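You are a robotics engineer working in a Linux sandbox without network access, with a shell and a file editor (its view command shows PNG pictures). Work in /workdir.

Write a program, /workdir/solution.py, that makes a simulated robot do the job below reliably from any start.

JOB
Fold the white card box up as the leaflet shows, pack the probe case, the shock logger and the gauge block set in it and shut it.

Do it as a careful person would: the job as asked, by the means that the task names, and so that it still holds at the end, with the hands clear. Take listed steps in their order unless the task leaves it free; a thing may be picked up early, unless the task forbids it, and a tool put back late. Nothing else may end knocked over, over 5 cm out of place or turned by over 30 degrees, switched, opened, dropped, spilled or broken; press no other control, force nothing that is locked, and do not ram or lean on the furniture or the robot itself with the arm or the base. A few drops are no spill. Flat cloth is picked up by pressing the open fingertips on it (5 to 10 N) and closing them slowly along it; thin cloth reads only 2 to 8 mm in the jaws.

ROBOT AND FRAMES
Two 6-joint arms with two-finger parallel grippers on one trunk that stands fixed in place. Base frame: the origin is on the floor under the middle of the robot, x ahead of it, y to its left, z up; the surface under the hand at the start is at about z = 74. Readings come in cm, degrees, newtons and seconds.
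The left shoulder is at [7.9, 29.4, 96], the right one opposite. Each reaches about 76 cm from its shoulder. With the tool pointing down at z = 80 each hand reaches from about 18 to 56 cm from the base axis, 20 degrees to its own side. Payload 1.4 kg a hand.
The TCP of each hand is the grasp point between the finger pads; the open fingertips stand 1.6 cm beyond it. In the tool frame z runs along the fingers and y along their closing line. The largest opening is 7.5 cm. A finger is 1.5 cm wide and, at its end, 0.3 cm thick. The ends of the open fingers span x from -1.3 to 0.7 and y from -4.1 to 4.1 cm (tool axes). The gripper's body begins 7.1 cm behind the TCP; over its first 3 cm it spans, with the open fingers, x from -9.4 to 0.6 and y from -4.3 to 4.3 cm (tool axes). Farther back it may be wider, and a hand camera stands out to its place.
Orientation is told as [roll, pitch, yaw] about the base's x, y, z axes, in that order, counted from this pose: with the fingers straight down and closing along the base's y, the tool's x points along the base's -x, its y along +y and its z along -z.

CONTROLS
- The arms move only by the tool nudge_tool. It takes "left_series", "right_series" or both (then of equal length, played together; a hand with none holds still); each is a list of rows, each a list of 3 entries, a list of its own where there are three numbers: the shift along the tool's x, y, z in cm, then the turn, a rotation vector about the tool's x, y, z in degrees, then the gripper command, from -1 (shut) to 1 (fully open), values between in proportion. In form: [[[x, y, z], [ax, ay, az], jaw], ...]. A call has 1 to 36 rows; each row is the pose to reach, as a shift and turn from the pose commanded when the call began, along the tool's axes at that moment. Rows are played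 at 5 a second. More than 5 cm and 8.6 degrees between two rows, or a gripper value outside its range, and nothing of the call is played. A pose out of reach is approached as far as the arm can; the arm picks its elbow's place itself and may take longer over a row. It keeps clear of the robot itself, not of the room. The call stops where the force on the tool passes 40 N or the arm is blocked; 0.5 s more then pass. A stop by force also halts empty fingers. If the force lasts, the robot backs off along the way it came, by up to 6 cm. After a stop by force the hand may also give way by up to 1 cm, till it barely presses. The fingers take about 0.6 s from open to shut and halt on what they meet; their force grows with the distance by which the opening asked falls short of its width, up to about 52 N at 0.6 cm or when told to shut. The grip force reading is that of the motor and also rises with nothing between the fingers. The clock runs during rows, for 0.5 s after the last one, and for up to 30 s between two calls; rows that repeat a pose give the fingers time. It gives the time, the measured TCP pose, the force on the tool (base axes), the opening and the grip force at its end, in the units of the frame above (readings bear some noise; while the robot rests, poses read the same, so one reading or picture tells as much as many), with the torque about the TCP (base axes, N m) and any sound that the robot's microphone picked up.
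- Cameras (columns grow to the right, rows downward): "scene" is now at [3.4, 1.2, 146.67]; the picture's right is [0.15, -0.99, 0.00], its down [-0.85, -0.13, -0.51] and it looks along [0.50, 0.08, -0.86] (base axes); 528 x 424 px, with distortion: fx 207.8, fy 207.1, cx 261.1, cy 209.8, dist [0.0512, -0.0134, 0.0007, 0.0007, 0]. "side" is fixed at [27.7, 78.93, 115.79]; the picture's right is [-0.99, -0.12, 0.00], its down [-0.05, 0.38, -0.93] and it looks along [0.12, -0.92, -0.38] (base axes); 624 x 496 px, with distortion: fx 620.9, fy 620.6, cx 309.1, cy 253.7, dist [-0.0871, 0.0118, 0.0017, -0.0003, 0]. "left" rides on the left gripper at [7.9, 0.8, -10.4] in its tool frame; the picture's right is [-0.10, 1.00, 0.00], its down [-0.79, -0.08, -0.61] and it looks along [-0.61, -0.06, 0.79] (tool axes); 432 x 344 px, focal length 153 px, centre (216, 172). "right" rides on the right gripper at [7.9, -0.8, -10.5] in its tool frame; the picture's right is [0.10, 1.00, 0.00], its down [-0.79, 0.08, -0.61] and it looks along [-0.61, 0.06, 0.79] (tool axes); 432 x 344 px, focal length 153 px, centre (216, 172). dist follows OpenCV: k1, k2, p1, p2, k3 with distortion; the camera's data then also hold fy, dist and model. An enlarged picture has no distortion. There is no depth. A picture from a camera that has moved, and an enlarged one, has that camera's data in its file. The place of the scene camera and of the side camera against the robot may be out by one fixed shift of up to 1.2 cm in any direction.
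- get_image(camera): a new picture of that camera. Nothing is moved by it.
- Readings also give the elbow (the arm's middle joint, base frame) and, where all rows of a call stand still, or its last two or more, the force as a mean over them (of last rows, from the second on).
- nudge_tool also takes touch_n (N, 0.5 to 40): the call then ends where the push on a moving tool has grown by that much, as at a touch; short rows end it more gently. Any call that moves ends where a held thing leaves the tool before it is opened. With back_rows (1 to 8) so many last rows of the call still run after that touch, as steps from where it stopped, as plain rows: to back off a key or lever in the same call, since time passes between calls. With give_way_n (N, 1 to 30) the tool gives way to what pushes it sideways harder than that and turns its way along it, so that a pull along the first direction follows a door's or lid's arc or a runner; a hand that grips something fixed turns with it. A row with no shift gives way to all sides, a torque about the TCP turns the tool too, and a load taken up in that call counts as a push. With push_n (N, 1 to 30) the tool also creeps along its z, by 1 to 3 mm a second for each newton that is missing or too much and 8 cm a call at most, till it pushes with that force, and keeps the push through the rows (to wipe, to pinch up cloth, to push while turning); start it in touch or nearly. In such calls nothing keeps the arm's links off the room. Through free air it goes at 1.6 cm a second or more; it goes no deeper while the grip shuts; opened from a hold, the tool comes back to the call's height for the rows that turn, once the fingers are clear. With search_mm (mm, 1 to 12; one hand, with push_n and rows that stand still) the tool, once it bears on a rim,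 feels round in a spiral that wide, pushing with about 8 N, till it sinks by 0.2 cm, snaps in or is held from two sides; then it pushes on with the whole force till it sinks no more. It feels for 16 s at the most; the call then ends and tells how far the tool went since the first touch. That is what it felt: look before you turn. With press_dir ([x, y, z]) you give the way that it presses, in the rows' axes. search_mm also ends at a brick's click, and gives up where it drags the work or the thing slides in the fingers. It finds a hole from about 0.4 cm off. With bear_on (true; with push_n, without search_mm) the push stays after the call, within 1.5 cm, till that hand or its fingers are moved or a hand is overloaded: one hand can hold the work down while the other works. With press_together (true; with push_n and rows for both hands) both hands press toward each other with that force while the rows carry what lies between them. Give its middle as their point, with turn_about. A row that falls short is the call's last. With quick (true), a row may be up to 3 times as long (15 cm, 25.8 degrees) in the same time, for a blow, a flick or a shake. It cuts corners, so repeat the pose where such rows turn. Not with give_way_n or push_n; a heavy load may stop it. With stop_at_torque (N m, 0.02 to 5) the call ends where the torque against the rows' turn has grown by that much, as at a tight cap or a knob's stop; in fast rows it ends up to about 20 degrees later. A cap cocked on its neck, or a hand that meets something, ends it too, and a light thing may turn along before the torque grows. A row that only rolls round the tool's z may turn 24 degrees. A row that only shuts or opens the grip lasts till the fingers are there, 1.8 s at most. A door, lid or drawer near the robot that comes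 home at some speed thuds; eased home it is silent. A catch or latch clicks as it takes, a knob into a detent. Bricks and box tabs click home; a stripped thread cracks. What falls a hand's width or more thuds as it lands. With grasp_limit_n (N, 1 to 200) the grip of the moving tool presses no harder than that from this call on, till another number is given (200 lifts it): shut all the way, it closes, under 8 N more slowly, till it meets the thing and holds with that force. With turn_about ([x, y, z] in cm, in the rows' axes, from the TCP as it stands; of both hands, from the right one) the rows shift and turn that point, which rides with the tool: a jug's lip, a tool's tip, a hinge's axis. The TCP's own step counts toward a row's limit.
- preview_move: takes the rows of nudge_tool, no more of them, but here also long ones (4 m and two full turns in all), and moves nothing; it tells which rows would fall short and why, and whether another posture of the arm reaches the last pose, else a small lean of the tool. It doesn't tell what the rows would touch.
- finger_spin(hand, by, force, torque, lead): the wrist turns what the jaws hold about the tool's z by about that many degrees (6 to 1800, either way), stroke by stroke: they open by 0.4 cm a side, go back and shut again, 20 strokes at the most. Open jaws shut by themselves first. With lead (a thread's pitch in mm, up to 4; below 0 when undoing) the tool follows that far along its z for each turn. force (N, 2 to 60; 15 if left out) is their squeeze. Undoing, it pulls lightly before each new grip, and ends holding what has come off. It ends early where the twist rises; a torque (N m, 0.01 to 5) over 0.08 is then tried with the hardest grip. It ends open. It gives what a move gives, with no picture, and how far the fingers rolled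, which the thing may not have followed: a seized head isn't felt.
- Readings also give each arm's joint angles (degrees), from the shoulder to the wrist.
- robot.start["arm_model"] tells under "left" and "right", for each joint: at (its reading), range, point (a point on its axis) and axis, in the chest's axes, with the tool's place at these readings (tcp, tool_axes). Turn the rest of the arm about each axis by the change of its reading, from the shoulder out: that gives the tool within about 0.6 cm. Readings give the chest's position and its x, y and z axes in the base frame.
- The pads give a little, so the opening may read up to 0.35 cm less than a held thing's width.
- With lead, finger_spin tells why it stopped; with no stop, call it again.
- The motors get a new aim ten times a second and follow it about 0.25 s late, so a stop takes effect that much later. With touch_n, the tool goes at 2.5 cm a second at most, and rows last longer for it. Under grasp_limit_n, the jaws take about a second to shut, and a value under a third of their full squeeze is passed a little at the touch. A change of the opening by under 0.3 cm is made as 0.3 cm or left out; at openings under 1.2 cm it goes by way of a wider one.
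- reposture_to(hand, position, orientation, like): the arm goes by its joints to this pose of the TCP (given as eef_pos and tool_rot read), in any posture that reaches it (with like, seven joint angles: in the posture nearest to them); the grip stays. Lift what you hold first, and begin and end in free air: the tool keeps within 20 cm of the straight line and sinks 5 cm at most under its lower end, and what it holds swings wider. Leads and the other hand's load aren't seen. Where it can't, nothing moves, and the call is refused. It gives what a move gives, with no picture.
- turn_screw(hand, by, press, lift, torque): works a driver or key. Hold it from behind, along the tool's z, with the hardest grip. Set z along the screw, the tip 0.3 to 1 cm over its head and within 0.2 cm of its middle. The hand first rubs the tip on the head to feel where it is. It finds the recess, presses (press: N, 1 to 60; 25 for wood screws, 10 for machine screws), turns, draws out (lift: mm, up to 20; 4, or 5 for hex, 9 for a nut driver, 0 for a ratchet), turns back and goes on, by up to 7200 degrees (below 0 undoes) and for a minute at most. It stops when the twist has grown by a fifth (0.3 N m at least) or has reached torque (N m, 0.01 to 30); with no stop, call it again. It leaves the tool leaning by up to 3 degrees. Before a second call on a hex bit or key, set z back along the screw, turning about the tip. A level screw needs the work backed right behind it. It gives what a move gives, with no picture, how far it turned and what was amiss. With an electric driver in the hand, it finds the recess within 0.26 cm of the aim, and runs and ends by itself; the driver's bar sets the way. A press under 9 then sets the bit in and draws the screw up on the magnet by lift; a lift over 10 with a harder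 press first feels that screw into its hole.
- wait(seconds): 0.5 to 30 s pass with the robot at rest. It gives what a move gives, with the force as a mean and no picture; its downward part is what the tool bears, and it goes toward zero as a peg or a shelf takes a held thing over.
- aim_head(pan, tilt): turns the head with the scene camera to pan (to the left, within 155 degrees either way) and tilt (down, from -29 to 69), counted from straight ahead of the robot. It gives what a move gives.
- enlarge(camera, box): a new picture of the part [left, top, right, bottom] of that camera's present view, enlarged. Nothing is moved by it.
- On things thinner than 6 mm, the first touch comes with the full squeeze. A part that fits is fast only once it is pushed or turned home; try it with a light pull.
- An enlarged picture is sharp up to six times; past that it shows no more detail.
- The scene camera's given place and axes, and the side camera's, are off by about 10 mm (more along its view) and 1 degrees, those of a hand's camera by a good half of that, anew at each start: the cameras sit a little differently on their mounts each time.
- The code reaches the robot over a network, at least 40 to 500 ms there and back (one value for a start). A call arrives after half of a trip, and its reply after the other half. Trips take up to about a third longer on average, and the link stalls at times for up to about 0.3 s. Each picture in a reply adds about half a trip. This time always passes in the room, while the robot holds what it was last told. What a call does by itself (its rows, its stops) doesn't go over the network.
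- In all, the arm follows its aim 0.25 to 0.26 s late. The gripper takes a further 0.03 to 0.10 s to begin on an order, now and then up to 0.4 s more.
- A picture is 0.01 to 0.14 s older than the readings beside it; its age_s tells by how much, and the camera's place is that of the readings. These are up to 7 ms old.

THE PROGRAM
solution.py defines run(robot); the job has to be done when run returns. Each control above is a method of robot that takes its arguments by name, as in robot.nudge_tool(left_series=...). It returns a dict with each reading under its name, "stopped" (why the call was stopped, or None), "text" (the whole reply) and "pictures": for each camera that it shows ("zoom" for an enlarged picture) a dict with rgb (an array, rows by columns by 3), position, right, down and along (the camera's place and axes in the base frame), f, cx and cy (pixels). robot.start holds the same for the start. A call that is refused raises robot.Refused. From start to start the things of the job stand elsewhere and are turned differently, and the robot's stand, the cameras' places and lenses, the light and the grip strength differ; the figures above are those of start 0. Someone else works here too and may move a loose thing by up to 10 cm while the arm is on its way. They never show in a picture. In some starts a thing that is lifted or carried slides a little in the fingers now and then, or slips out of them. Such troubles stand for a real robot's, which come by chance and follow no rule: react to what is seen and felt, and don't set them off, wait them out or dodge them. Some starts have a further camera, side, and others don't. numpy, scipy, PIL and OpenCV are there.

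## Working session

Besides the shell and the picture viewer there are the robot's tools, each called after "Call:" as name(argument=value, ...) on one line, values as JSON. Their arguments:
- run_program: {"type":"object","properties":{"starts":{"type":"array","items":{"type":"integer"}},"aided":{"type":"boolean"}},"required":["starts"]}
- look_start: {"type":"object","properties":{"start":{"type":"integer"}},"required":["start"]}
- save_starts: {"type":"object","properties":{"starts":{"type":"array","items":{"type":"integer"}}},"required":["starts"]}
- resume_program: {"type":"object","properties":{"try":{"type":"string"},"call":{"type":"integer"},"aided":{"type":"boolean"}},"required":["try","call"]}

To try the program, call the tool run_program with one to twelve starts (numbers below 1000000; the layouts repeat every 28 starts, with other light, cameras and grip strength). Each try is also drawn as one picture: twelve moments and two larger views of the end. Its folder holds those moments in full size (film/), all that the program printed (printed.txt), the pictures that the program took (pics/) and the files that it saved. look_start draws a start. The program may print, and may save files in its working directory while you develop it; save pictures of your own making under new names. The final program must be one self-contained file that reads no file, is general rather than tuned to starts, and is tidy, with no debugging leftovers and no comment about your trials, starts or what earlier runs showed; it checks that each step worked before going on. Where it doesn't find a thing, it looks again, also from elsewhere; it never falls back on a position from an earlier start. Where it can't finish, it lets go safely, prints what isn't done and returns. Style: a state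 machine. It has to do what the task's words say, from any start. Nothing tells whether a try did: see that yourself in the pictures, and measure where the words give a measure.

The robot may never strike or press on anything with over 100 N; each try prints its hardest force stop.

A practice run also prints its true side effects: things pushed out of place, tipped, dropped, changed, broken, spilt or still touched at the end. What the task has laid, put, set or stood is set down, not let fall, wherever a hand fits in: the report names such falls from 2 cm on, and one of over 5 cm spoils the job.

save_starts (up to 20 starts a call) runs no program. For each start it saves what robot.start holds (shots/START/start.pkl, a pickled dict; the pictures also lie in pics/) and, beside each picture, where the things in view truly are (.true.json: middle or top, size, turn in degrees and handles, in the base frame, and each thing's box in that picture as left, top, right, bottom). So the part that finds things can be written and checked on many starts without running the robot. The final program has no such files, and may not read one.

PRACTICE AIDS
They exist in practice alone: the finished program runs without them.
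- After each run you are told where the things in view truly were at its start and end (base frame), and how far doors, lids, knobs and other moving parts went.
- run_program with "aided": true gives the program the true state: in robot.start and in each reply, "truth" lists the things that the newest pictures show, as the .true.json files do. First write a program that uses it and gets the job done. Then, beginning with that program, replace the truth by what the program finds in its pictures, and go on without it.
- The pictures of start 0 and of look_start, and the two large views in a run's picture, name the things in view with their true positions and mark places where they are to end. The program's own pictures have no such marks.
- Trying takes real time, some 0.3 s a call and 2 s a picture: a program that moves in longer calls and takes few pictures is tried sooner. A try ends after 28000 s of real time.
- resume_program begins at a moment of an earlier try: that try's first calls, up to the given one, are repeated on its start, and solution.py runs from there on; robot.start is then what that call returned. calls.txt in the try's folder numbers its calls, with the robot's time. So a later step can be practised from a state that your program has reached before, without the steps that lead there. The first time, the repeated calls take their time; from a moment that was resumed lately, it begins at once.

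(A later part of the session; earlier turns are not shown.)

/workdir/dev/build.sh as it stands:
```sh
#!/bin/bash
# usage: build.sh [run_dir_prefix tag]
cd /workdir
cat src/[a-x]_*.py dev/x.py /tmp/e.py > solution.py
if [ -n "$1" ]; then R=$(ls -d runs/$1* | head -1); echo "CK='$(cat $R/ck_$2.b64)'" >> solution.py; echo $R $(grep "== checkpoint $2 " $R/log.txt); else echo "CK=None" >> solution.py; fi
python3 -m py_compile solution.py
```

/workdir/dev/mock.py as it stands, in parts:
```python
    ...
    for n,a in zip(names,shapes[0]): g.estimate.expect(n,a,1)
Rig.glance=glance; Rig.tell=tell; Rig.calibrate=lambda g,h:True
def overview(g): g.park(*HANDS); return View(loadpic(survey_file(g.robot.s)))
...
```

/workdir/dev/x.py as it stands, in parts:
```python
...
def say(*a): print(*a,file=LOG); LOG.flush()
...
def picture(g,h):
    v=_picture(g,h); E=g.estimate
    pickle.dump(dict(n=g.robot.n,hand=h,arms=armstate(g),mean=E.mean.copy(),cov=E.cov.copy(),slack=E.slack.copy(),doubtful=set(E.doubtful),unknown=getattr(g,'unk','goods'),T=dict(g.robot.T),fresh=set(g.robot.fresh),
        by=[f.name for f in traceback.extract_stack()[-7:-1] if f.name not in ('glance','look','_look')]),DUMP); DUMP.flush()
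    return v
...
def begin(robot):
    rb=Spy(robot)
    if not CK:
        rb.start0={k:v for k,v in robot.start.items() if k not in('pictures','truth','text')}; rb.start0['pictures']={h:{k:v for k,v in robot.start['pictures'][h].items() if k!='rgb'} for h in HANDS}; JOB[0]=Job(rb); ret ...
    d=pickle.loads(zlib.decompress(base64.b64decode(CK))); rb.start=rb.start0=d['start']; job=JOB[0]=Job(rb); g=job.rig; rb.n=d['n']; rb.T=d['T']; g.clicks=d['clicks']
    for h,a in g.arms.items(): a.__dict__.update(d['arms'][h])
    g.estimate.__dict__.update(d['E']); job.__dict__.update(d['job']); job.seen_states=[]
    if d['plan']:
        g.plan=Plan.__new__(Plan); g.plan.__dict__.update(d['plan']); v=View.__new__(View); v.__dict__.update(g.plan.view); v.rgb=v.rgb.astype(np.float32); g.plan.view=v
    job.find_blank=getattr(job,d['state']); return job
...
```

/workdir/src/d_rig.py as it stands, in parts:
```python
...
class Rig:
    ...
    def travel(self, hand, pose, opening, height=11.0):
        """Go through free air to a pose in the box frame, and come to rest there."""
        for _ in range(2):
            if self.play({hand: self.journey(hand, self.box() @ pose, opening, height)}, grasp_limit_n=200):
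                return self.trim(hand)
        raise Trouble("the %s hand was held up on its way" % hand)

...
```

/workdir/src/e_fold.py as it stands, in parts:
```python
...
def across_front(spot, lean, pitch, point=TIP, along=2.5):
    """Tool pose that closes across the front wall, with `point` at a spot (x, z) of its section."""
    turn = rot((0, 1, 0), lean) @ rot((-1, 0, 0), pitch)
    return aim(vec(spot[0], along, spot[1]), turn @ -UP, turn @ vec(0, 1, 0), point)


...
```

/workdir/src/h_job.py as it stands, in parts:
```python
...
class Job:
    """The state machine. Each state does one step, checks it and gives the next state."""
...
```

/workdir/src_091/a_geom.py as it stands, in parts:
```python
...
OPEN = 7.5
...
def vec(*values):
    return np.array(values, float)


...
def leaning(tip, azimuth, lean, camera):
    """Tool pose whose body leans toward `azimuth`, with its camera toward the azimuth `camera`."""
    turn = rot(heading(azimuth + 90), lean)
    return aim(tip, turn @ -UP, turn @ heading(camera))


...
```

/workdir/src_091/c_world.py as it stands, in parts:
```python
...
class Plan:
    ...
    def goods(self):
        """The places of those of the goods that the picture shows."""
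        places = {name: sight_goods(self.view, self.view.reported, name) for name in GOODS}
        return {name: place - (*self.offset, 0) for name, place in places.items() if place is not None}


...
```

```bash
cd /workdir; export OMP_NUM_THREADS=1 OPENBLAS_NUM_THREADS=1; sed -i 's/Rig.calibrate=lambda g,h:True/Rig.calibrate=lambda g,h:setattr(g.arms[h],"calibrated",True)/' dev/mock.py; sed -i "s/job.__dict__.update(d\['job'\]); job.seen_states=\[\]/job.__dict__.update(d['job']); job.seen_states=[]; job.packed=list(job.packed)/" dev/x.py
cat > /tmp/e.py <<'E'
CHEAT=False; STOP=None; Job.TRIES=3; PICS=True
_watch_front=watch_front
def watch_front(rig,shapes):
    _watch_front(rig,shapes)
    for P in (across_front((16,10.5),30,20),across_front((14,12.5),25,0,along=-2),leaning(vec(13,0,12.5),0,15,0),across_front((12.5,11.5),10,20)):
        try: rig.travel('left',P,OPEN,0); rig.unk='extra'; rig.picture('left'); rig.unk='goods'
        except Trouble as t: say('extra',t)
E
(python3 dev/mock.py 0 8 19 6 > /tmp/m1.txt 2>&1 &) ; python3 dev/mock.py 11 21 24 26 2>&1 | cut -c1-250; sleep 5; cut -c1-250 /tmp/m1.txt; dev/build.sh
```

```text
The box is folded, packed and shut.
11 t856 side+(41 -18 81) front ear-(31 -18 78) top(41 -18 81) front(38 -19 84) front(38 -19 84) front(38 -19 84) back ear+(42 -15 81) back ear-(39 -13 87) lid(40 -12 90) | fold_sides:l stand 0.4 fold_sides:r stand 0.9 roll_inner_wall:l stand 0.1 fold
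The box is folded, packed and shut.
21 t760 side+(40 -14 87) front(40 -14 87) front(40 -14 87) lid(40 -11 90) | fold_back_ears:r stand 0.8 fold_wings_and_flap:r stand 0.6 10s
The box is folded, packed and shut.
24 t900 side+(38 -15 75) front ear-(35 -15 84) front(37 -16 81) front(37 -16 81) front(37 -16 81) back ear+(41 -16 84) back ear-(35 -21 78) wing+(38 -13 87) wing-(36 -16 84) lid(38 -10 93) | fold_sides:r tall 0.2 fold_sides:r stand 1.4 roll_inner_wal
The box is folded, packed and shut.
26 t785 side+(44 -12 104) side-(40 -11 90) front(38 -14 87) front(38 -14 87) front(38 -14 87) back ear+(42 -10 93) | fold_front_ears:l stand 0.1 roll_inner_wall:l stand 0.7 11s
The box is folded, packed and shut.
0 t742 front ear+(41 -13 87) front(41 -13 87) front(41 -13 87) lid(40 -11 90) | fold_sides:r stand 0.9 fold_sides:r tall 0.7 fold_wings_and_flap:r tall 0.3 10s
The box is folded, packed and shut.
8 t793 side+(45 -20 80) front ear+(41 -20 84) front ear-(40 -19 90) top(42 -20 78) front(40 -15 90) front(40 -15 90) front(40 -15 90) back ear+(42 -10 93) |  11s
The box is folded, packed and shut.
19 t840 side-(36 -26 107) side+(41 -17 84) front ear-(36 -17 84) front(38 -18 84) front(38 -18 84) front(38 -18 84) back ear+(42 -13 87) lid(40 -11 90) | fold_sides:r stand 0.7 fold_sides:l stand 1.5 roll_inner_wall:l stand 0.1 12s
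The box is folded, packed and shut.
6 t752 side+(40 -16 87) front(38 -18 84) front(38 -18 84) front(38 -18 84) back ear+(42 -10 93) | fold_sides:r stand 0.0 roll_inner_wall:l stand 0.2 11s
```

Call:
run_program(starts=[36,52,34,39], aided=true)

```text
start 36: the program ran to its end; ended at 1333 s after 646 calls; force stops 1, the hardest at 40 N; side effects: none; picture: runs/092_start36/film.png
truly, at the start (base frame, cm): white card box middle [50.6, -22.5, 74.1], turned 169.0 degrees; probe case middle [48.4, 9.7, 75.4], turned 98.0 degrees; white card box inside top [50.6, -22.6, 74.3], turned 169.0 degrees; shock logger middle [55.9, 11.2, 75.4], turned 105.0 degrees; gauge block set middle [40.8, 8.3, 75.3], turned 103.0 degrees; white card box right side middle [39.2, -20.3, 74.1], turned to 0.0 degrees (shut 90.0, open 0.0); white card box right back ear middle [37.3, -30.7, 74.1], turned to 0.0 degrees (shut 90.0, open 0.0); white card box right front ear middle [41.2, -9.8, 74.1], turned to -0.0 degrees (shut 90.0, open 0.0); white card box right lid wing middle [36.3, -41.2, 74.1], turned to 0.0 degrees (shut 90.0, open 0.0); white card box back wall middle [48.6, -32.9, 74.1], turned to -0.0 degrees (shut 90.0, open 0.0); white card box front wall middle [52.6, -12.0, 74.1], turned to -0.0 degrees (shut 90.0, open 0.0); white card box wall top middle [53.1, -9.3, 74.1], turned to -0.0 degrees (shut 90.0, open 0.0); white card box lid middle [46.8, -42.8, 74.1], turned to 0.0 degrees (shut 90.0, open 0.0); white card box inner wall middle [53.6, -6.6, 74.1], turned to -0.0 degrees (shut 90.0, open 0.0); white card box left side middle [62.0, -24.6, 74.1], turned to 0.0 degrees (shut 90.0, open 0.0); white card box left back ear middle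 [60.1, -35.0, 74.1], turned to 0.0 degrees (shut 90.0, open 0.0)
truly, at the end (base frame, cm): white card box middle [42.5, -10.6, 74.1], turned 178.0 degrees; probe case middle [48.2, -10.4, 75.3], turned 88.0 degrees; white card box inside top [42.5, -10.8, 74.3], turned 178.0 degrees; shock logger middle [43.2, -11.2, 75.3], turned 86.0 degrees; gauge block set middle [37.4, -10.2, 75.2], turned 88.0 degrees
truly, parts that move: white card box right side turns from 90 (shut) to 0 (open) degrees: 0 at the start, 0 to 149.8 on the way, 89.5 at the end; white card box right back ear turns from 90 (shut) to 0 (open) degrees: 0 at the start, -33.8 to 150.7 on the way, 89.4 at the end; white card box right front ear turns from 90 (shut) to 0 (open) degrees: -0 at the start, -33.3 to 165.1 on the way, 89.6 at the end; white card box right lid wing turns from 90 (shut) to 0 (open) degrees: 0 at the start, 0 to 162 on the way, 95.5 at the end; white card box back wall turns from 90 (shut) to 0 (open) degrees: -0 at the start, -0.4 to 90.5 on the way, 87.5 at the end; white card box front wall turns from 90 (shut) to 0 (open) degrees: -0 at the start, -2.8 to 90.7 on the way, 89.4 at the end; white card box wall top turns from 90 (shut) to 0 (open) degrees: -0 at the start, -0.3 to 98 on the way, 84 at the end; white card box lid turns from 90 (shut) to 0 (open) degrees: 0 at the start, -0.3 to 92.8 on the way, 92.8 at the end
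Could not pack: the probe case is not in its place.
The box is folded, packed and shut.

start 52: the program ran to its end; ended at 1095 s after 508 calls; force stops 1, the hardest at 40 N; side effects: none; picture: runs/092_start52/film.png
truly, at the start (base frame, cm): white card box middle [35.8, -12.7, 74.1], turned 156.0 degrees; probe case middle [34.5, 20.5, 75.4], turned -80.0 degrees; white card box inside top [35.8, -12.8, 74.3], turned 156.0 degrees; shock logger middle [27.0, 18.8, 75.4], turned -73.0 degrees; gauge block set middle [42.0, 22.3, 75.3], turned -75.0 degrees; goods tray middle [34.5, 20.5, 74.5], turned -77.0 degrees; white card box right side middle [25.2, -7.9, 74.1], turned to 0.0 degrees (shut 90.0, open 0.0); white card box right front ear middle [29.6, 1.9, 74.1], turned to -0.0 degrees (shut 90.0, open 0.0); white card box right back ear middle [20.9, -17.6, 74.1], turned to 0.0 degrees (shut 90.0, open 0.0); white card box front wall middle [40.2, -3.0, 74.1], turned to -0.0 degrees (shut 90.0, open 0.0); white card box back wall middle [31.5, -22.4, 74.1], turned to -0.0 degrees (shut 90.0, open 0.0); white card box wall top middle [41.3, -0.4, 74.1], turned to -0.0 degrees (shut 90.0, open 0.0); white card box inner wall middle [42.4, 2.1, 74.1], turned to 0.0 degrees (shut 90.0, open 0.0); white card box right lid wing middle [17.6, -27.5, 74.1], turned to 0.0 degrees (shut 90.0, open 0.0); white card box left side middle [46.4, -17.4, 74.1], turned to 0.0 degrees (shut 90.0, open 0.0); white card box lid middle [27.4, -31.6, 74.1], turned to 0.0 degrees (shut 90.0, open 0.0)
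truly, at the end (base frame, cm): white card box middle [44.5, -10.0, 74.1], turned 175.0 degrees; probe case middle [50.0, -9.2, 75.3], turned -95.0 degrees; white card box inside top [44.5, -10.2, 74.3], turned 175.0 degrees; shock logger middle [27.0, 18.8, 75.4], turned -73.0 degrees; gauge block set middle [42.0, 22.3, 75.3], turned -75.0 degrees; white card box lid flap middle [42.6, -32.0, 90.0], turned to 63.4 degrees (shut 90.0, open 0.0); white card box right lid wing middle [34.4, -25.4, 84.3], turned to 89.8 degrees (shut 90.0, open 0.0); goods tray middle [34.5, 20.5, 74.5], turned -77.0 degrees; white card box lid middle [43.0, -27.3, 82.7], turned to 5.6 degrees (shut 90.0, open 0.0)
truly, parts that move: white card box right side turns from 90 (shut) to 0 (open) degrees: 0 at the start, 0 to 148.6 on the way, 89.1 at the end; white card box right front ear turns from 90 (shut) to 0 (open) degrees: -0 at the start, -28.7 to 153 on the way, 89.6 at the end; white card box right back ear turns from 90 (shut) to 0 (open) degrees: 0 at the start, -29.2 to 151 on the way, 89.8 at the end; white card box front wall turns from 90 (shut) to 0 (open) degrees: -0 at the start, -0.1 to 90.6 on the way, 89.5 at the end; white card box back wall turns from 90 (shut) to 0 (open) degrees: -0 at the start, -0.2 to 90.5 on the way, 39.7 at the end; white card box wall top turns from 90 (shut) to 0 (open) degrees: -0 at the start, -0.3 to 97.8 on the way, 82.8 at the end; white card box inner wall turns from 90 (shut) to 0 (open) degrees: 0 at the start, 0 to 101.8 on the way, 96.3 at the end; white card box right lid wing turns from 90 (shut) to 0 (open) degrees: 0 at the start, 0 to 152.6 on the way, 89.8 at the end
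Could not pack: the probe case is not in its place.
Could not pack: the probe case is not in the grip.
Could not pack: the probe case is not in its place.
Not done: pack, and all steps after it.

start 34: the program ran to its end; ended at 1411 s after 640 calls; force stops 0; side effects: none; picture: runs/092_start34/film.png
truly, at the start (base frame, cm): white card box middle [34.4, -15.3, 74.1], turned -176.0 degrees; probe case middle [45.5, 13.0, 75.4], turned -92.0 degrees; white card box inside top [34.4, -15.4, 74.3], turned -176.0 degrees; shock logger middle [37.8, 12.8, 75.4], turned -85.0 degrees; gauge block set middle [53.2, 13.1, 75.3], turned -87.0 degrees; goods tray middle [45.5, 13.0, 74.5], turned -89.0 degrees; white card box inner wall middle [33.1, 0.9, 74.1], turned to 0.0 degrees (shut 90.0, open 0.0); white card box right front ear middle [22.0, -5.4, 74.1], turned to -0.0 degrees (shut 90.0, open 0.0); white card box wall top middle [33.3, -1.9, 74.1], turned to -0.0 degrees (shut 90.0, open 0.0); white card box right side middle [22.8, -16.2, 74.1], turned to 0.0 degrees (shut 90.0, open 0.0); white card box front wall middle [33.5, -4.7, 74.1], turned to -0.0 degrees (shut 90.0, open 0.0); white card box left front ear middle [45.1, -3.6, 74.1], turned to -0.0 degrees (shut 90.0, open 0.0); white card box right back ear middle [23.6, -26.7, 74.1], turned to 0.0 degrees (shut 90.0, open 0.0); white card box back wall middle [35.2, -25.8, 74.1], turned to -0.0 degrees (shut 90.0, open 0.0); white card box left side middle [45.9, -14.4, 74.1], turned to 0.0 degrees (shut 90.0, open 0.0); white card box left back ear middle [46.7, -24.9, 74.1], turned to 0.0 degrees (shut 90.0, open 0.0)
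truly, at the end (base frame, cm): white card box middle [44.6, -9.2, 74.1], turned -171.0 degrees; probe case middle [49.9, -8.2, 75.3], turned -83.0 degrees; white card box inside top [44.6, -9.4, 74.3], turned -171.0 degrees; shock logger middle [45.3, -8.9, 75.3], turned -82.0 degrees; gauge block set middle [39.5, -9.5, 75.2], turned -82.0 degrees; white card box right lid wing middle [37.5, -19.0, 85.5], turned to 96.0 degrees (shut 90.0, open 0.0)
truly, parts that move: white card box inner wall turns from 90 (shut) to 0 (open) degrees: 0 at the start, -1.3 to 110 on the way, 96.1 at the end; white card box right front ear turns from 90 (shut) to 0 (open) degrees: -0 at the start, -29.1 to 155.9 on the way, 89.6 at the end; white card box wall top turns from 90 (shut) to 0 (open) degrees: -0 at the start, -0.3 to 98.3 on the way, 83 at the end; white card box right side turns from 90 (shut) to 0 (open) degrees: 0 at the start, 0 to 148.7 on the way, 89 at the end; white card box front wall turns from 90 (shut) to 0 (open) degrees: -0 at the start, -0.2 to 90.6 on the way, 89.5 at the end; white card box left front ear turns from 90 (shut) to 0 (open) degrees: -0 at the start, -53.8 to 154.1 on the way, 89.6 at the end; white card box right back ear turns from 90 (shut) to 0 (open) degrees: 0 at the start, -29.6 to 151.6 on the way, 88.8 at the end; white card box back wall turns from 90 (shut) to 0 (open) degrees: -0 at the start, -0.6 to 90.5 on the way, 50.6 at the end
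Could not pack: the probe case slipped from the grip.
Could not shut: the lid stands open.
Could not shut: the box is not where it was.
Could not recover: the box is not where it was.
Could not recover: the box is not where it was.
Could not recover: the box is not in view.
Not done: shut, and all steps after it.

start 39: the program ran to its end; ended at 1465 s after 670 calls; force stops 1, the hardest at 40 N; side effects: none; picture: runs/092_start39/film.png
truly, at the start (base frame, cm): white card box middle [36.8, -19.6, 74.1], turned -170.0 degrees; probe case middle [46.9, 12.1, 75.4], turned 95.0 degrees; white card box inside top [36.8, -19.7, 74.3], turned -170.0 degrees; shock logger middle [54.6, 13.1, 75.4], turned 102.0 degrees; gauge block set middle [39.3, 11.0, 75.3], turned 100.0 degrees; white card box right side middle [25.3, -21.6, 74.1], turned to 0.0 degrees (shut 90.0, open 0.0); white card box right front ear middle [23.5, -11.0, 74.1], turned to -0.0 degrees (shut 90.0, open 0.0); white card box front wall middle [34.9, -9.1, 74.1], turned to -0.0 degrees (shut 90.0, open 0.0); white card box wall top middle [34.4, -6.4, 74.1], turned to -0.0 degrees (shut 90.0, open 0.0); white card box inner wall middle [33.9, -3.7, 74.1], turned to 0.0 degrees (shut 90.0, open 0.0); white card box right back ear middle [27.2, -32.0, 74.1], turned to 0.0 degrees (shut 90.0, open 0.0); white card box back wall middle [38.6, -30.0, 74.1], turned to -0.0 degrees (shut 90.0, open 0.0); white card box left side middle [48.2, -17.5, 74.1], turned to 0.0 degrees (shut 90.0, open 0.0); white card box left front ear middle [46.3, -6.9, 74.1], turned to -0.0 degrees (shut 90.0, open 0.0); white card box left back ear middle [50.1, -27.9, 74.1], turned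 to 0.0 degrees (shut 90.0, open 0.0); white card box right lid wing middle [30.0, -42.1, 74.1], turned to 0.0 degrees (shut 90.0, open 0.0)
truly, at the end (base frame, cm): white card box middle [41.1, -8.1, 74.1], turned -175.0 degrees; probe case middle [46.7, -7.4, 75.3], turned 95.0 degrees; white card box inside top [41.1, -8.3, 74.3], turned -175.0 degrees; shock logger middle [42.1, -8.2, 75.3], turned 96.0 degrees; gauge block set middle [36.1, -8.4, 75.2], turned 95.0 degrees; white card box right lid wing middle [33.7, -21.7, 85.2], turned to 93.1 degrees (shut 90.0, open 0.0); white card box lid flap middle [42.5, -23.7, 93.1], turned to 59.4 degrees (shut 90.0, open 0.0); white card box lid middle [42.4, -22.6, 84.3], turned to 35.5 degrees (shut 90.0, open 0.0)
truly, parts that move: white card box right side turns from 90 (shut) to 0 (open) degrees: 0 at the start, 0 to 148.7 on the way, 89.1 at the end; white card box right front ear turns from 90 (shut) to 0 (open) degrees: -0 at the start, -29.2 to 158.6 on the way, 89.6 at the end; white card box front wall turns from 90 (shut) to 0 (open) degrees: -0 at the start, -0.1 to 91.1 on the way, 89.4 at the end; white card box wall top turns from 90 (shut) to 0 (open) degrees: -0 at the start, -0.3 to 98.3 on the way, 87.7 at the end; white card box inner wall turns from 90 (shut) to 0 (open) degrees: 0 at the start, -1.3 to 104 on the way, 91.5 at the end; white card box right back ear turns from 90 (shut) to 0 (open) degrees: 0 at the start, -29.7 to 154.3 on the way, 88.6 at the end; white card box back wall turns from 90 (shut) to 0 (open) degrees: -0 at the start, -0.5 to 90.6 on the way, 84.8 at the end; white card box left side turns from 90 (shut) to 0 (open) degrees: 0 at the start, 0 to 143.3 on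 the way, 89.1 at the end
Could not shut: the lid stands open.
The box is folded, packed and shut.
```

```bash
cd /workdir; cat > dev/lp.sh <<'E'
#!/bin/bash
# usage: lp.sh run from : log for pack/shut
awk -v pat="$2" '$0~pat{on=1} on' /workdir/runs/$1/log.txt | grep -v " lag \|goods.*err (array(\[ *-\?[0-9.]*, *-\?[12][0-9]\.\|^==.*checkp" | sed -E 's/; the commanded.*//; s/ (s[+-]|fe[+-]|be[+-]|F|T|I)=[-0-9?()]+//g; s/array//; s/ t0 / /; s/  +/ /g' | cut -c1-${3:-200}
E
chmod +x dev/lp.sh; dev/lp.sh 092_start39 "checkpoint raise_back" | grep -v "goods"; echo; dev/lp.sh 092_start34 "checkpoint pack"
```

```text
1178 #531 place lid: [ 40. -11.2 89. ] 1.3 -> [ 40. -11. 90.] 0.6
1181 #533 look r m0.72 box 40.8 -10.9 y89 (-0.7 -0.3 +0)| fl=71 w+=94 w-=94?(97)
1191 #536 lid lifted: l [ 1.9 -2. 0.2] [1.8 4.1 0.2] w6.0 g0 F[-2 1 17] r [-22.6 3.8 15.3] [-22.8 3.8 15.4] w0.2 g20 F[ 0 -1 -1] L=12(0) fl=69 w+=94 w-=94?(97)
1199 #540 look r m0.83 box 40.8 -10.9 y89 (-0.6 -0.3 +0)| B=10 fl=71 w+=94? w-=94?
1211 #545 back up: l [ 1.9 -1.9 0.2] [1.8 4.1 0.2] w6.0 g0 F[-1 1 17] r [-4.5 3.6 17.5] [-4.5 3.6 17.5] w0.0 g42 F[-2 0 1] B=91(10) L=18(0) fl=71 w+=94 w-=94?
1236 #554 tell [0.77 0.77 0.76]: l [13.1 1.7 8.7] [ 6.5 1.7 12.2] w7.5 g0 F[-1 -1 0] B=43(10) L=7?(0) fl=71? w+=94? w-=94?
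 told box 40.8 -10.8 y89 (-0.6 -0.2 +0)| B=43 L=7?(-1) fl=71? w+=94? w-=94?
1264 #570 look l m0.80 box 40.8 -10.8 y89 (-0.5 -0.4 +0)| B=43 L=7?(-2) fl=71? w+=94? w-=94
1267 #572 put: l [-0.5 -6.4 1.1] [-0.5 -3.1 1.1] w3.3 g35 F[-2 -2 2] B=43 L=7?(-2) fl=71? w+=94? w-=94
1270 #574 look l m0.86 box 40.8 -10.8 y89 (-0.6 -0.3 +0)| B=43 L=7?(-3) fl=71? w+=94? w-=94
== again pack
1289 #591 look l m0.87 box 40.8 -10.8 y89 (-0.6 -0.4 +0)| B=43 L=7(-3) fl=71? w+=94? w-=94?
1292 #593 put: l [-0.6 -2.3 1.5] [-0.6 1.8 1.5] w4.1 g35 F[-3 -4 3] B=43 L=7(-3) fl=71? w+=94? w-=94?
1294 #595 look l m0.88 box 40.8 -10.8 y89 (-0.5 -0.3 +0)| B=43 L=7(-3) fl=71? w+=94? w-=94?
== again pack
1312 #612 look l m0.76 box 40.8 -10.8 y89 (-0.5 -0.4 +0)| B=43 L=7?(-2) fl=71? w+=94 w-=94?
1316 #614 put: l [-0.5 3.3 1.2] [-0.4 7.9 1.2] w4.6 g35 F[0 0 2] B=43 L=7?(-2) fl=71? w+=94 w-=94?
1318 #616 look l m0.87 box 40.5 -10.8 y90 (-0.6 -0.5 -1)| B=43 L=7?(-2) fl=71? w+=94 w-=94?
1329 #622 look l m0.67 box 40.5 -10.8 y90 (-0.7 -0.4 -1)| B=43? L=6(-2) fl=71 w+=94 w-=94
1338 #625 ajar: l [6.9 0.5 5.4] [5.2 0.6 7.4] w2.7 g0 F[3 1 6] r [ 0.4 2.3 11.6] [ 0.4 2.3 11.6] w0.0 g41 F[-9 3 8] B=91(45) L=54(-2) fl=68(72) w+=94 w-=94
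1343 #628 flap in: l [6.7 0.8 5.2] [5. 0.8 6.1] w1.9 g0 F[3 1 4] r [1.3 2.4 9.3] [1.3 2.4 9.3] w0.0 g42 F[-10 6 15] B=88(45) L=70(-2) fl=121(72) w+=94 w-=94
1348 #631 lid down: l [10.2 0.6 7. ] [8.1 0.8 9.1] w3.0 g0 F[ 0 -1 -1] r [0.3 2.4 6.2] [0.3 2.4 6.2] w0.0 g42 F[ 0 -1 4] B=90(45) L=85(-2) fl=46(72) w+=93 w-=94?
1366 #640 tell [0.38 0.57 0.55 0.5 0.4 ]: l [10.3 0.4 8.9] [ 3.9 1.1 12.6] w7.5 g0 F[1 0 0] B=85?(45) L=58(-2) fl=102(72) w+=93 w-=94(97)
 told box 41.2 -8.0 y96 (-0.9 -0.7 -1)| B=85?(89) L=58(75) fl=102(93) w+=93 w-=94(97)
1366 #641 end: l [10.2 0.4 8.9] [ 3.8 1.1 12.7] w7.5 g0 F[1 0 0] B=85?(89) L=58(75) fl=102(93) w+=93 w-=94(97)
1366 #642 TROUBLE the lid stands open: l [10.2 0.4 8.9] [ 3.8 1.1 12.7] w7.5 g0 F[1 0 0] B=85?(89) L=58(75) fl=102(93) w+=93 w-=94(97)
1393 #646 survey [42.4 11.6 95. ] 0.72
1400 #651 look l m0.40 twice box 41.2 -8.0 y96 (+1.2 +19.6 -1)| B=85?(89) L=58?(75) fl=75(93) w+=93? w-=94(97)
1407 #655 look l m0.67 twice box 41.2 -8.0 y96 (+1.5 +20.9 +2)| B=85?(107) L=58?(62) fl=75(103) w+=93? w-=94(97)
== again shut
 >> #658 right hand out of reach, approached as far as the arm can: row 9 (row 9: the arm would meet the other arm; short by 0.7 cm and 1.0 degrees)
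1419 #659 lid down: l [30.4 -4.7 16.1] [23.6 -1.8 15.8] w7.5 g0 F[ 1 1 -1] r [22.1 -1.6 6.5] [22.1 -1.6 6.5] w0.0 g46 F[0 1 0] B=85?(107) L=58?(62) fl=75?(103) w+=93? w-=94(97)
1439 #668 tell [0.59 0.61 0.42 0.44 0.35]: l [34. -2.2 8.9] [27.4 -2.5 12.6] w7.5 g0 F[ 0 -1 0] B=85?(107) L=48?(62) fl=59(103) w+=93 w-=94?(97)
 told box 41.1 -8.1 y95 (+2.1 +22.1 +3)| B=85?(101) L=48?(80) fl=59(88) w+=93 w-=94?(97)
1439 #669 end: l [33.7 -2.7 9.3] [27.2 -2.9 13.1] w7.5 g0 F[ 0 -1 0] B=85?(101) L=48?(80) fl=59(88) w+=93 w-=94?(97)
real 3837 t 1464

 goods gauge block set [53.2, 13.1, 75.3] -87.0 0 err (([-0.9, -0.5]), -2)
 goods shock logger [37.8, 12.8, 75.4] -85.0 0 err (([-0.7, -0.6]), -2)
 goods probe case [45.5, 13.0, 75.4] -92.0 0 err (([-0.7, -0.5]), -3)
 goods probe case [45.5, 13.0, 75.4] -92.0 0 err (([ 0.3, -0.1]), 0)
 goods probe case [45.5, 13.0, 75.4] -92.0 0 err (([ 0.3, -0.3]), 0)
 >> #490 stopped in row 7 (left hand): the held thing left the tool
1137 #492 TROUBLE the probe case slipped from the grip: l [16.8 -6.2 4. ] [16.8 -6.2 4. ] w0.0 g26 F[ 0 0 -1] B=43 L=7? fl=63? w+=96? w-=99?
1146 #497 survey [ 40.4 -11.2 92. ] 0.78
1151 #499 look l m0.88 box 41.4 -11.8 y92 (+0.4 +0.0 +0)| B=43 L=7? fl=63? w+=96? w-=99?
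== again pack
1151 #499 place lid: [ 41.8 -11.8 91.6] 2.3 -> [ 40. -12. 90.] 0.6
 goods gauge block set [53.2, 13.1, 75.3] -87.0 0 err (([-1.2, -0.7]), -2)
 goods shock logger [37.8, 12.8, 75.4] -85.0 0 err (([-0.9, -0.7]), -1)
 goods probe case [46.2, 5.3, 75.9] -87.0 5 err (([-0.4, -0.4]), 3)
 goods probe case [46.2, 5.3, 75.9] -87.0 5 err (([ 0.4, -0.3]), -1)
 goods probe case [46.2, 5.3, 75.9] -87.0 5 err (([ 0.4, -0.3]), -1)
1170 #513 look l m0.81 box 41.4 -11.8 y92 (+0.6 -0.0 -1)| B=43 L=7? fl=63? w+=96? w-=99
1174 #515 put: l [-0.7 -7.7 0.7] [-0.7 -4.3 0.8] w3.4 g36 F[-5 -6 0] B=43 L=7? fl=63? w+=96? w-=99
1177 #517 look l m0.89 box 41.7 -11.7 y91 (+0.6 -0.0 +0)| B=43 L=7? fl=63? w+=96? w-=99
 goods probe case [47.0, -11.6, 75.3] -90.0 0 err (([ 0.4, -1.3]), 0)
== again pack
 goods gauge block set [53.2, 13.1, 75.3] -87.0 0 err (([-1.2, -0.7]), -2)
 goods shock logger [37.8, 12.8, 75.4] -85.0 0 err (([-0.9, -0.7]), -1)
 goods shock logger [37.8, 12.8, 75.4] -85.0 0 err (([0.5, 0. ]), 0)
 goods shock logger [37.8, 12.8, 75.4] -85.0 0 err (([0.5, 0. ]), 0)
1200 #535 look l m0.86 box 41.7 -11.7 y91 (+0.7 -0.0 +0)| B=43 L=7 fl=63? w+=96? w-=99?
1203 #537 put: l [-0.1 -3.4 1.2] [-0.1 0.8 1.2] w4.1 g35 F[3 4 2] B=43 L=7 fl=63? w+=96? w-=99?
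1206 #539 look l m0.87 box 41.7 -11.7 y91 (+0.6 -0.0 +0)| B=43(39) L=7 fl=63? w+=96? w-=99?
 goods shock logger [42.3, -11.7, 75.3] -90.0 0 err (([ 0.5, -0.5]), 0)
== again pack
 goods gauge block set [53.2, 13.1, 75.3] -87.0 0 err (([-1.2, -0.7]), -2)
 goods gauge block set [53.2, 13.1, 75.3] -87.0 0 err (([ 0.5, -0. ]), 0)
 goods gauge block set [53.2, 13.1, 75.3] -87.0 0 err (([0.5, 0.1]), -1)
1228 #556 look l m0.82 box 41.7 -11.7 y91 (+0.6 -0.0 +0)| B=43(40) L=7? fl=63? w+=96 w-=99?
1232 #558 put: l [-0.2 2.1 1.1] [-0.2 6.6 1.1] w4.5 g36 F[ 1 -1 2] B=43(40) L=7? fl=63? w+=96 w-=99?
1234 #560 look l m0.90 box 41.5 -11.6 y91 (+0.6 -0.0 +1)| B=43 L=7? fl=63? w+=96 w-=99?
 goods gauge block set [36.6, -11.6, 75.2] -89.0 0 err (([ 0.4, -0.7]), -2)
1250 #568 look l m0.82 box 41.5 -11.6 y91 (+0.5 +0.0 +0)| B=43? L=6 fl=63 w+=96 w-=99
1258 #571 ajar: l [ 8.1 -2. 5.2] [ 6.3 -1.9 7.2] w2.7 g0 F[5 1 7] r [ 1.4 1.1 11. ] [ 1.4 1.1 11. ] w0.0 g46 F[-7 4 6] B=43? L=58(7) fl=62 w+=96 w-=99
1262 #574 flap in: l [8.8 0. 3.4] [6.9 0.1 4.3] w2.1 g0 F[1 0 0] r [2.5 1.1 8.1] [2.5 1.1 8.1] w0.0 g46 F[-2 -1 4] B=90(41) L=75(7) fl=104(64) w+=96 w-=99
1268 #577 lid down: l [11.9 -0.7 7. ] [ 9.8 -0.5 9.2] w3.0 g0 F[-1 -1 0] r [1.5 1.2 5.9] [1.5 1.2 5.9] w0.0 g46 F[-2 1 7] B=90(41) L=86(7) fl=38(64) w+=96 w-=99?
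1288 #586 tell [0.47 0.48 0.63 0.58 0.42]: l [11.6 -0.6 9. ] [ 5.2 -0.1 12.8] w7.5 g0 F[0 0 0] B=52?(41) L=51(7) fl=52(64) w+=96 w-=99?
 told box 41.6 -10.1 y96 (+0.6 -0.3 -1)| B=52? L=51 fl=52(73) w+=96 w-=99?
1288 #587 end: l [11.5 -0.8 9.2] [ 5.1 -0.2 13. ] w7.5 g0 F[0 0 0] B=52? L=51 fl=52(73) w+=96 w-=99?
1288 #588 TROUBLE the lid stands open: l [11.5 -0.8 9.2] [ 5.1 -0.2 13. ] w7.5 g0 F[0 0 0] B=52? L=51 fl=52(73) w+=96 w-=99?
1315 #592 survey [ 41.2 -10. 95. ] 0.49
1320 #594 look l m0.74 box 41.6 -10.1 y96 (+0.7 -0.3 +0)| B=52? L=51 fl=52(73) w+=96 w-=99?
== again shut
1320 #594 place lid: [ 42.3 -10.4 95.5] 12.9 -> [ 40. -14. 90.] 3.0
1335 #600 look r m0.39 twice box 44.5 -9.2 y98 (-2.2 -1.2 -2)| B=51 L=50 fl=55(73) w+=96 w-=99?
1335 #601 TROUBLE the box is not where it was: r [-0.1 13.8 9. ] [-0.3 9.3 8.9] w4.5 g0 F[0 0 1] B=51 L=50 fl=55(73) w+=96 w-=99?
1342 #605 survey [41.6 14.4 86. ] 0.42
1351 #610 look l m0.47 twice box 44.6 -9.2 y99 (-1.9 +23.5 -9)| B=51? L=50? fl=55(73) w+=96? w-=99
1360 #615 look l m0.45 twice box 44.6 -9.2 y99 (-2.1 +23.6 -9)| B=51? L=50? fl=55(73) w+=96 w-=99
1369 #619 look l m0.42 twice box 44.6 -9.2 y99 (-2.7 +24.0 -8)| B=51? L=50? fl=55(73) w+=96 w-=99?
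1376 #623 survey [41.6 14.4 89. ] 0.43
1385 #628 look l m0.52 twice box 44.6 -9.2 y99 (-2.7 +23.4 -8)| B=51? L=50? fl=55(73) w+=96? w-=99
1394 #632 look l m0.29 twice box 44.6 -9.2 y99 (-2.7 +23.4 -8)| B=51? L=50? fl=55(73) w+=96 w-=99
1403 #636 look l m0.42 twice box 44.6 -9.2 y99 (-2.8 +23.5 -8)| B=51? L=50? fl=55(73) w+=96 w-=99?
1410 #640 survey [ 36. 14. 158.] 0.38
real 3566 t 1410
```

```bash
cd /workdir; dev/lp.sh 092_start52 "checkpoint pack" | grep -v "goods gauge\|goods shock"; echo; dev/lp.sh 092_start36 "checkpoint pack" | grep -v "goods gauge\|goods shock" | head -24; for d in runs/08* runs/09*; do grep -h -B1 "ajar:\|flap in:\|lid down:" $d/log.txt | grep -v "^--\|lag\|again" | sed -E 's/ (s[+-]|fe[+-]|be[+-]|F|T|I|w[+-])=[-0-9?()]+//g; s/\([-0-9]+\)//g; s/^[0-9]+ #[0-9]+//; s/ g[0-9]+//g; s/ r \[[^]]*\] / r /; s/  +/ /g' | sed "s/^/$(basename $d | sed s/start//)/"; done | cut -c1-150
```

```text
 goods probe case [34.5, 20.5, 75.4] -80.0 0 err (([1.3, 0.6]), -2)
 goods probe case [34.5, 20.5, 75.4] -80.0 0 err (([-0.5, -1.2]), -2)
 goods probe case [34.5, 20.5, 75.4] -80.0 0 err (([-0.6, -1.2]), -2)
1008 #450 look l m0.84 box 41.4 -10.5 y91 (-1.0 -1.0 -1)| B=43 L=6?(2) fl=64? w+=90? w-=90
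1011 #452 put: l [-1.9 -6.2 1.1] [-1.8 -2.8 1.1] w3.3 g39 F[-5 -7 2] B=43 L=6?(2) fl=64? w+=90? w-=90
1014 #454 look l m0.95 box 41.9 -10.4 y90 (-1.1 -1.1 -2)| B=43 L=6?(2) fl=64? w+=90? w-=90
 goods probe case [47.2, -10.5, 75.3] -89.0 0 err None
1014 #456 TROUBLE the probe case is not in its place: l [-1.7 -6.1 8.5] [-1.8 -2.1 8.5] w4.0 g0 F[-5 -7 0] B=43 L=6?(2) fl=64? w+=90? w-=90
1021 #460 survey [42.8 -9.2 92. ] 0.75
1026 #462 look l m0.87 box 41.9 -10.4 y90 (-0.9 -1.0 -2)| B=43 L=6?(3) fl=64? w+=90? w-=90?
== again pack
1026 #462 place lid: [ 41. -11.4 88.4] 2.3 -> [ 40. -11. 90.] 0.6
 goods probe case [47.2, -10.5, 75.3] -89.0 0 err (([1.2, 0.5]), -1)
 goods probe case [47.2, -10.5, 75.3] -89.0 0 err (([-1. , -2.5]), -1)
 goods probe case [47.2, -10.5, 75.3] -89.0 0 err (([-0.4, -2.6]), -7)
1038 #472 TROUBLE the probe case is not in the grip: l [-3.2 -5.1 2.8] [-3.2 -5.1 2.8] w0.0 g0 F[1 1 5] B=42 L=6?(3) fl=64? w+=90? w-=90
1047 #477 survey [43.2 -9.6 92. ] 0.77
1052 #479 look l m0.87 box 42.2 -10.6 y90 (-1.0 -1.1 -2)| B=42? L=6?(3) fl=64? w+=90? w-=90?
== again pack
1052 #479 place lid: [ 41.2 -11.7 88.3] 2.3 -> [ 40. -11. 90.] 0.6
 goods probe case [48.2, -11.3, 75.3] -89.0 0 err (([1.3, 0.8]), 1)
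 goods probe case [48.2, -11.3, 75.3] -89.0 0 err (([-1.4, -3. ]), 0)
 goods probe case [48.2, -11.3, 75.3] -89.0 0 err (([-1. , -2.7]), -2)
1071 #494 look l m0.90 box 43.9 -10.3 y87 (-0.8 -1.0 -1)| B=40 L=6?(3) fl=64? w+=90? w-=90
1074 #496 put: l [-1.6 -6.1 0.9] [-1.6 -2.8 0.9] w3.3 g39 F[-2 -4 0] B=40 L=6?(3) fl=64? w+=90? w-=90
1077 #498 look l m0.93 box 44.5 -10.0 y85 (-0.9 -1.2 -1)| B=40 L=6?(3) fl=64? w+=90? w-=90
 goods probe case [50.0, -9.2, 75.3] -95.0 0 err None
1077 #500 TROUBLE the probe case is not in its place: l [-1.7 -6.5 9.9] [-1.8 -2.5 9.9] w4.0 g0 F[2 4 1] B=40 L=6?(3) fl=64? w+=90? w-=90
1084 #504 survey [46. -8.8 86. ] 0.75
1090 #507 look l m0.89 box 44.5 -10.0 y85 (-0.7 -1.3 -1)| B=40? L=6? fl=63? w+=90? w-=90?
== again pack
real 2717 t 1094

 goods probe case [48.4, 9.7, 75.4] 98.0 0 err (([ 0. , -0.8]), -1)
 goods probe case [48.4, 9.7, 75.4] 98.0 0 err (([-0.3, 0.2]), -1)
 goods probe case [48.4, 9.7, 75.4] 98.0 0 err (([-0.4, -0.1]), -1)
1172 #536 look l m0.73 box 40.2 -11.3 y90 (-0.1 +0.1 +0)| B=44 L=8?(-1) fl=74? w+=96? w-=94(97)
1177 #538 put: l [-0.5 -7.3 1.3] [-0.5 -4. 1.3] w3.3 g35 F[3 2 1] B=43 L=8?(-1) fl=74? w+=96? w-=94(97)
1179 #540 look l m0.84 box 40.8 -11.0 y88 (-0.1 -0.1 +0)| B=43 L=8?(-1) fl=74? w+=96? w-=94(97)
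 goods probe case [46.5, -11.7, 75.3] 89.0 0 err None
1179 #542 TROUBLE the probe case is not in its place: l [-0.9 -7.6 9.8] [-1. -3.5 9.7] w4.0 g0 F[ 5 5 -1] B=43 L=8?(-1) fl=74? w+=96? w-=94(97)
1185 #546 survey [ 40.4 -11.6 89. ] 0.80
1191 #549 look l m0.86 box 40.8 -11.0 y88 (+0.3 -0.1 +0)| B=43 L=8?(-1) fl=74? w+=96? w-=94?(97)
== again pack
1191 #549 place lid: [ 41.1 -11.1 88.4] 2.6 -> [ 40. -11. 90.] 0.6
 goods probe case [46.5, -11.7, 75.3] 89.0 0 err (([-0.1, -1. ]), 1)
 goods probe case [46.5, -11.7, 75.3] 89.0 0 err (([ 0.1, -1.1]), 2)
 goods probe case [46.5, -11.7, 75.3] 89.0 0 err (([-0. , -2.4]), 0)
 goods probe case [46.5, -11.7, 75.3] 89.0 0 err (([-0.1, -1.4]), 0)
 goods probe case [46.5, -11.7, 75.3] 89.0 0 err (([ 0.2, -1.5]), 0)
1213 #573 look l m0.79 twice box 41.3 -11.1 y87 (+0.1 -0.2 +2)| B=42 L=8?(-2) fl=74? w+=96? w-=94(97)
1216 #575 put: l [-1. -7.8 1.9] [-1.1 -4.2 1.9] w3.6 g34 F[-3 -3 2] B=42 L=8?(-2) fl=74? w+=96? w-=94(97)
1219 #577 look l m0.90 box 41.8 -11.0 y87 (+0.8 -0.9 +0)| B=41 L=8?(-1) fl=74? w+=96? w-=94(97)
 goods probe case [47.5, -10.9, 75.3] 87.0 0 err (([ 0.8, -1.1]), 2)
== again pack
 goods probe case [47.5, -10.9, 75.3] 87.0 0 err (([-1.1, -1.8]), 3)
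1237 #594 look l m0.92 box 41.8 -11.0 y87 (-0.2 -0.2 +0)| B=41 L=7(-2) fl=74? w+=96? w-=94?
085_0 >> #436 left hand out of reach, approached as far as the arm can: row 11 (row 11: the arm would meet the robot's body; short by 0.6 cm and 0.0 d
085_0 ajar: l [8.8 9.2 2.4] [6. 9.2 5.2] w4.0 F[-1 -1 0] r [ 1.2 11.9 10.1] w0.0 F[ 0 2 -1] B=31 L=8? fl=103?
085_0 >> #439 left hand out of reach, approached as far as the arm can: row 1 (row 1: the arm would meet the robot's body; short by 0.4 cm and 3.0 deg
085_0 flap in: l [8.4 9. 3.1] [6.5 9. 5. ] w2.6 F[1 1 1] r [ 2.2 12.3 6.3] w0.0 F[-1 0 1] B=32 L=8? fl=103?
085_0 >> #442 left hand out of reach, approached as far as the arm can: row 2 (row 2: the arm would meet the robot's body; short by 0.4 cm and 5.0 deg
085_0 lid down: l [8.3 9.2 3.4] [6.8 9.2 5. ] w2.1 F[1 0 0] r [ 2.3 12.8 4.3] w0.0 F[-1 0 0] B=32 L=8? fl=103?
086_0 look l m0.74 box 39.7 -10.8 y90 t0 (+0.5 +0.5 +0)| B=43? L=7 fl=70
086_0 ajar: l [ 8.8 -0.1 2.7] [ 6.8 -0.1 4.7] w2.9 F[1 0 0] r [ 1.7 1.2 10.4] w0.0 F[0 5 2] B=90 L=61 fl=70
086_0 flap in: l [8.8 0.1 3.1] [7.1 0.1 3.9] w1.9 F[2 3 0] r [2.5 1.3 7.4] w0.0 F[-2 0 5] B=90 L=77 fl=108
086_0 lid down: l [13.1 -0.2 7.2] [10.9 -0.1 9.3] w3.0 F[-1 -1 -1] r [2.2 1.7 4.9] w0.0 F[ 0 -1 2] B=88 L=94 fl=86
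086_12 look l m0.78 box 41.9 -10.3 y91 t0 (-1.1 -0.9 -2)| B=43? L=7 fl=72
086_12 ajar: l [8.4 1.5 3.6] [6.4 1.5 5.7] w2.9 F[1 0 1] r [ 1.3 3.4 10.5] w0.0 F[-2 4 1] B=90 L=64 fl=69
086_12 flap in: l [8. 2. 3.7] [6.2 1.9 4.6] w2.0 F[0 1 0] r [2.2 3.4 7.5] w0.0 F[0 1 2] B=90 L=80 fl=105
086_12 lid down: l [12.8 2.5 7.1] [10.7 2.4 9.2] w3.0 F[-1 0 -1] r [2.1 3.7 5.3] w0.0 F[ 1 -1 2] B=88 L=93 fl=87
086_16 look l m0.58 box 40.6 -10.7 y87 t0 (+0.0 +0.1 +0)| B=43? L=7 fl=72
086_16 ajar: l [8.5 0.7 2.5] [6.5 0.7 4.5] w2.8 F[0 0 1] r [ 1.2 1.5 10.3] w0.0 F[-3 4 2] B=90 L=62 fl=72
086_16 flap in: l [8.6 0.6 3.2] [6.9 0.6 4. ] w1.9 F[1 1 0] r [2.2 1.5 7. ] w0.0 F[0 0 2] B=90 L=80 fl=108
086_16 lid down: l [13. 0.6 7. ] [10.9 0.6 9.1] w3.0 F[0 0 0] r [2. 1.7 5. ] w0.0 F[0 0 2] B=88 L=94 fl=86
091_32 look l m0.77 box 39.1 -10.7 y90 t0 (+0.5 -0.4 +0)| B=42? L=4 fl=66
091_32 ajar: l [ 8.5 -1.4 3.7] [ 6.6 -1.4 5.8] w2.8 F[1 0 1] r [ 1.3 1. 10.6] w0.0 F[-1 1 2] B=90 L=63 fl=63
091_32 flap in: l [ 8.3 -0.3 3.6] [ 6.6 -0.3 4.4] w1.9 F[1 1 0] r [2.4 1. 7.4] w0.0 F[-1 0 2] B=90 L=80 fl=106
091_32 lid down: l [12.8 -0. 7.3] [10.7 0. 9.4] w3.0 F[ 0 0 -1] r [2.3 1.2 5.4] w0.0 F[0 0 2] B=88 L=93 fl=86
092_34 look l m0.82 box 41.5 -11.6 y91 t0 (+0.5 +0.0 +0)| B=43? L=6 fl=63
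092_34 ajar: l [ 8.1 -2. 5.2] [ 6.3 -1.9 7.2] w2.7 F[5 1 7] r [ 1.4 1.1 11. ] w0.0 F[-7 4 6] B=43? L=58 fl=62
092_34 flap in: l [8.8 0. 3.4] [6.9 0.1 4.3] w2.1 F[1 0 0] r [2.5 1.1 8.1] w0.0 F[-2 -1 4] B=90 L=75 fl=104
092_34 lid down: l [11.9 -0.7 7. ] [ 9.8 -0.5 9.2] w3.0 F[-1 -1 0] r [1.5 1.2 5.9] w0.0 F[-2 1 7] B=90 L=86 fl=38
092_36 look l m0.80 box 41.5 -11.0 y87 t0 (+0.7 +0.5 +1)| B=41? L=7 fl=74
092_36 ajar: l [8. 0.2 5.4] [6.3 0.3 7.4] w2.7 F[4 1 6] r [ 1. 1.4 11.6] w0.0 F[-8 6 9] B=90 L=56 fl=72
092_36 flap in: l [7.8 0.2 5.5] [6.3 0.2 6.3] w1.8 F[2 3 4] r [2.4 1.4 8.6] w0.0 F[-10 3 12] B=90 L=74 fl=121
092_36 lid down: l [13.6 1. 7.1] [11.5 1. 9.2] w3.0 F[-1 -1 -1] r [2.7 1.9 5. ] w0.0 F[0 0 3] B=89 L=93 fl=87
092_39 look l m0.67 box 40.5 -10.8 y90 t0 (-0.7 -0.4 -1)| B=43? L=6 fl=71
092_39 ajar: l [6.9 0.5 5.4] [5.2 0.6 7.4] w2.7 F[3 1 6] r [ 0.4 2.3 11.6] w0.0 F[-9 3 8] B=91 L=54 fl=68
092_39 flap in: l [6.7 0.8 5.2] [5. 0.8 6.1] w1.9 F[3 1 4] r [1.3 2.4 9.3] w0.0 F[-10 6 15] B=88 L=70 fl=121
092_39 lid down: l [10.2 0.6 7. ] [8.1 0.8 9.1] w3.0 F[ 0 -1 -1] r [0.3 2.4 6.2] w0.0 F[ 0 -1 4] B=90 L=85 fl=46
092_39 >> #658 right hand out of reach, approached as far as the arm can: row 9 (row 9: the arm would meet the other arm; short by 0.7 cm and 1.0 degr
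092_39 lid down: l [30.4 -4.7 16.1] [23.6 -1.8 15.8] w7.5 F[ 1 1 -1] r [22.1 -1.6 6.5] w0.0 F[0 1 0] B=85? L=58? fl=75?grep: runs/087_start8/log.txt: No such file or directory
grep: runs/088_start0/log.txt: No such file or directory
grep: runs/089_start0/log.txt: No such file or directory
grep: runs/090_start0/log.txt: No such file or directory
```

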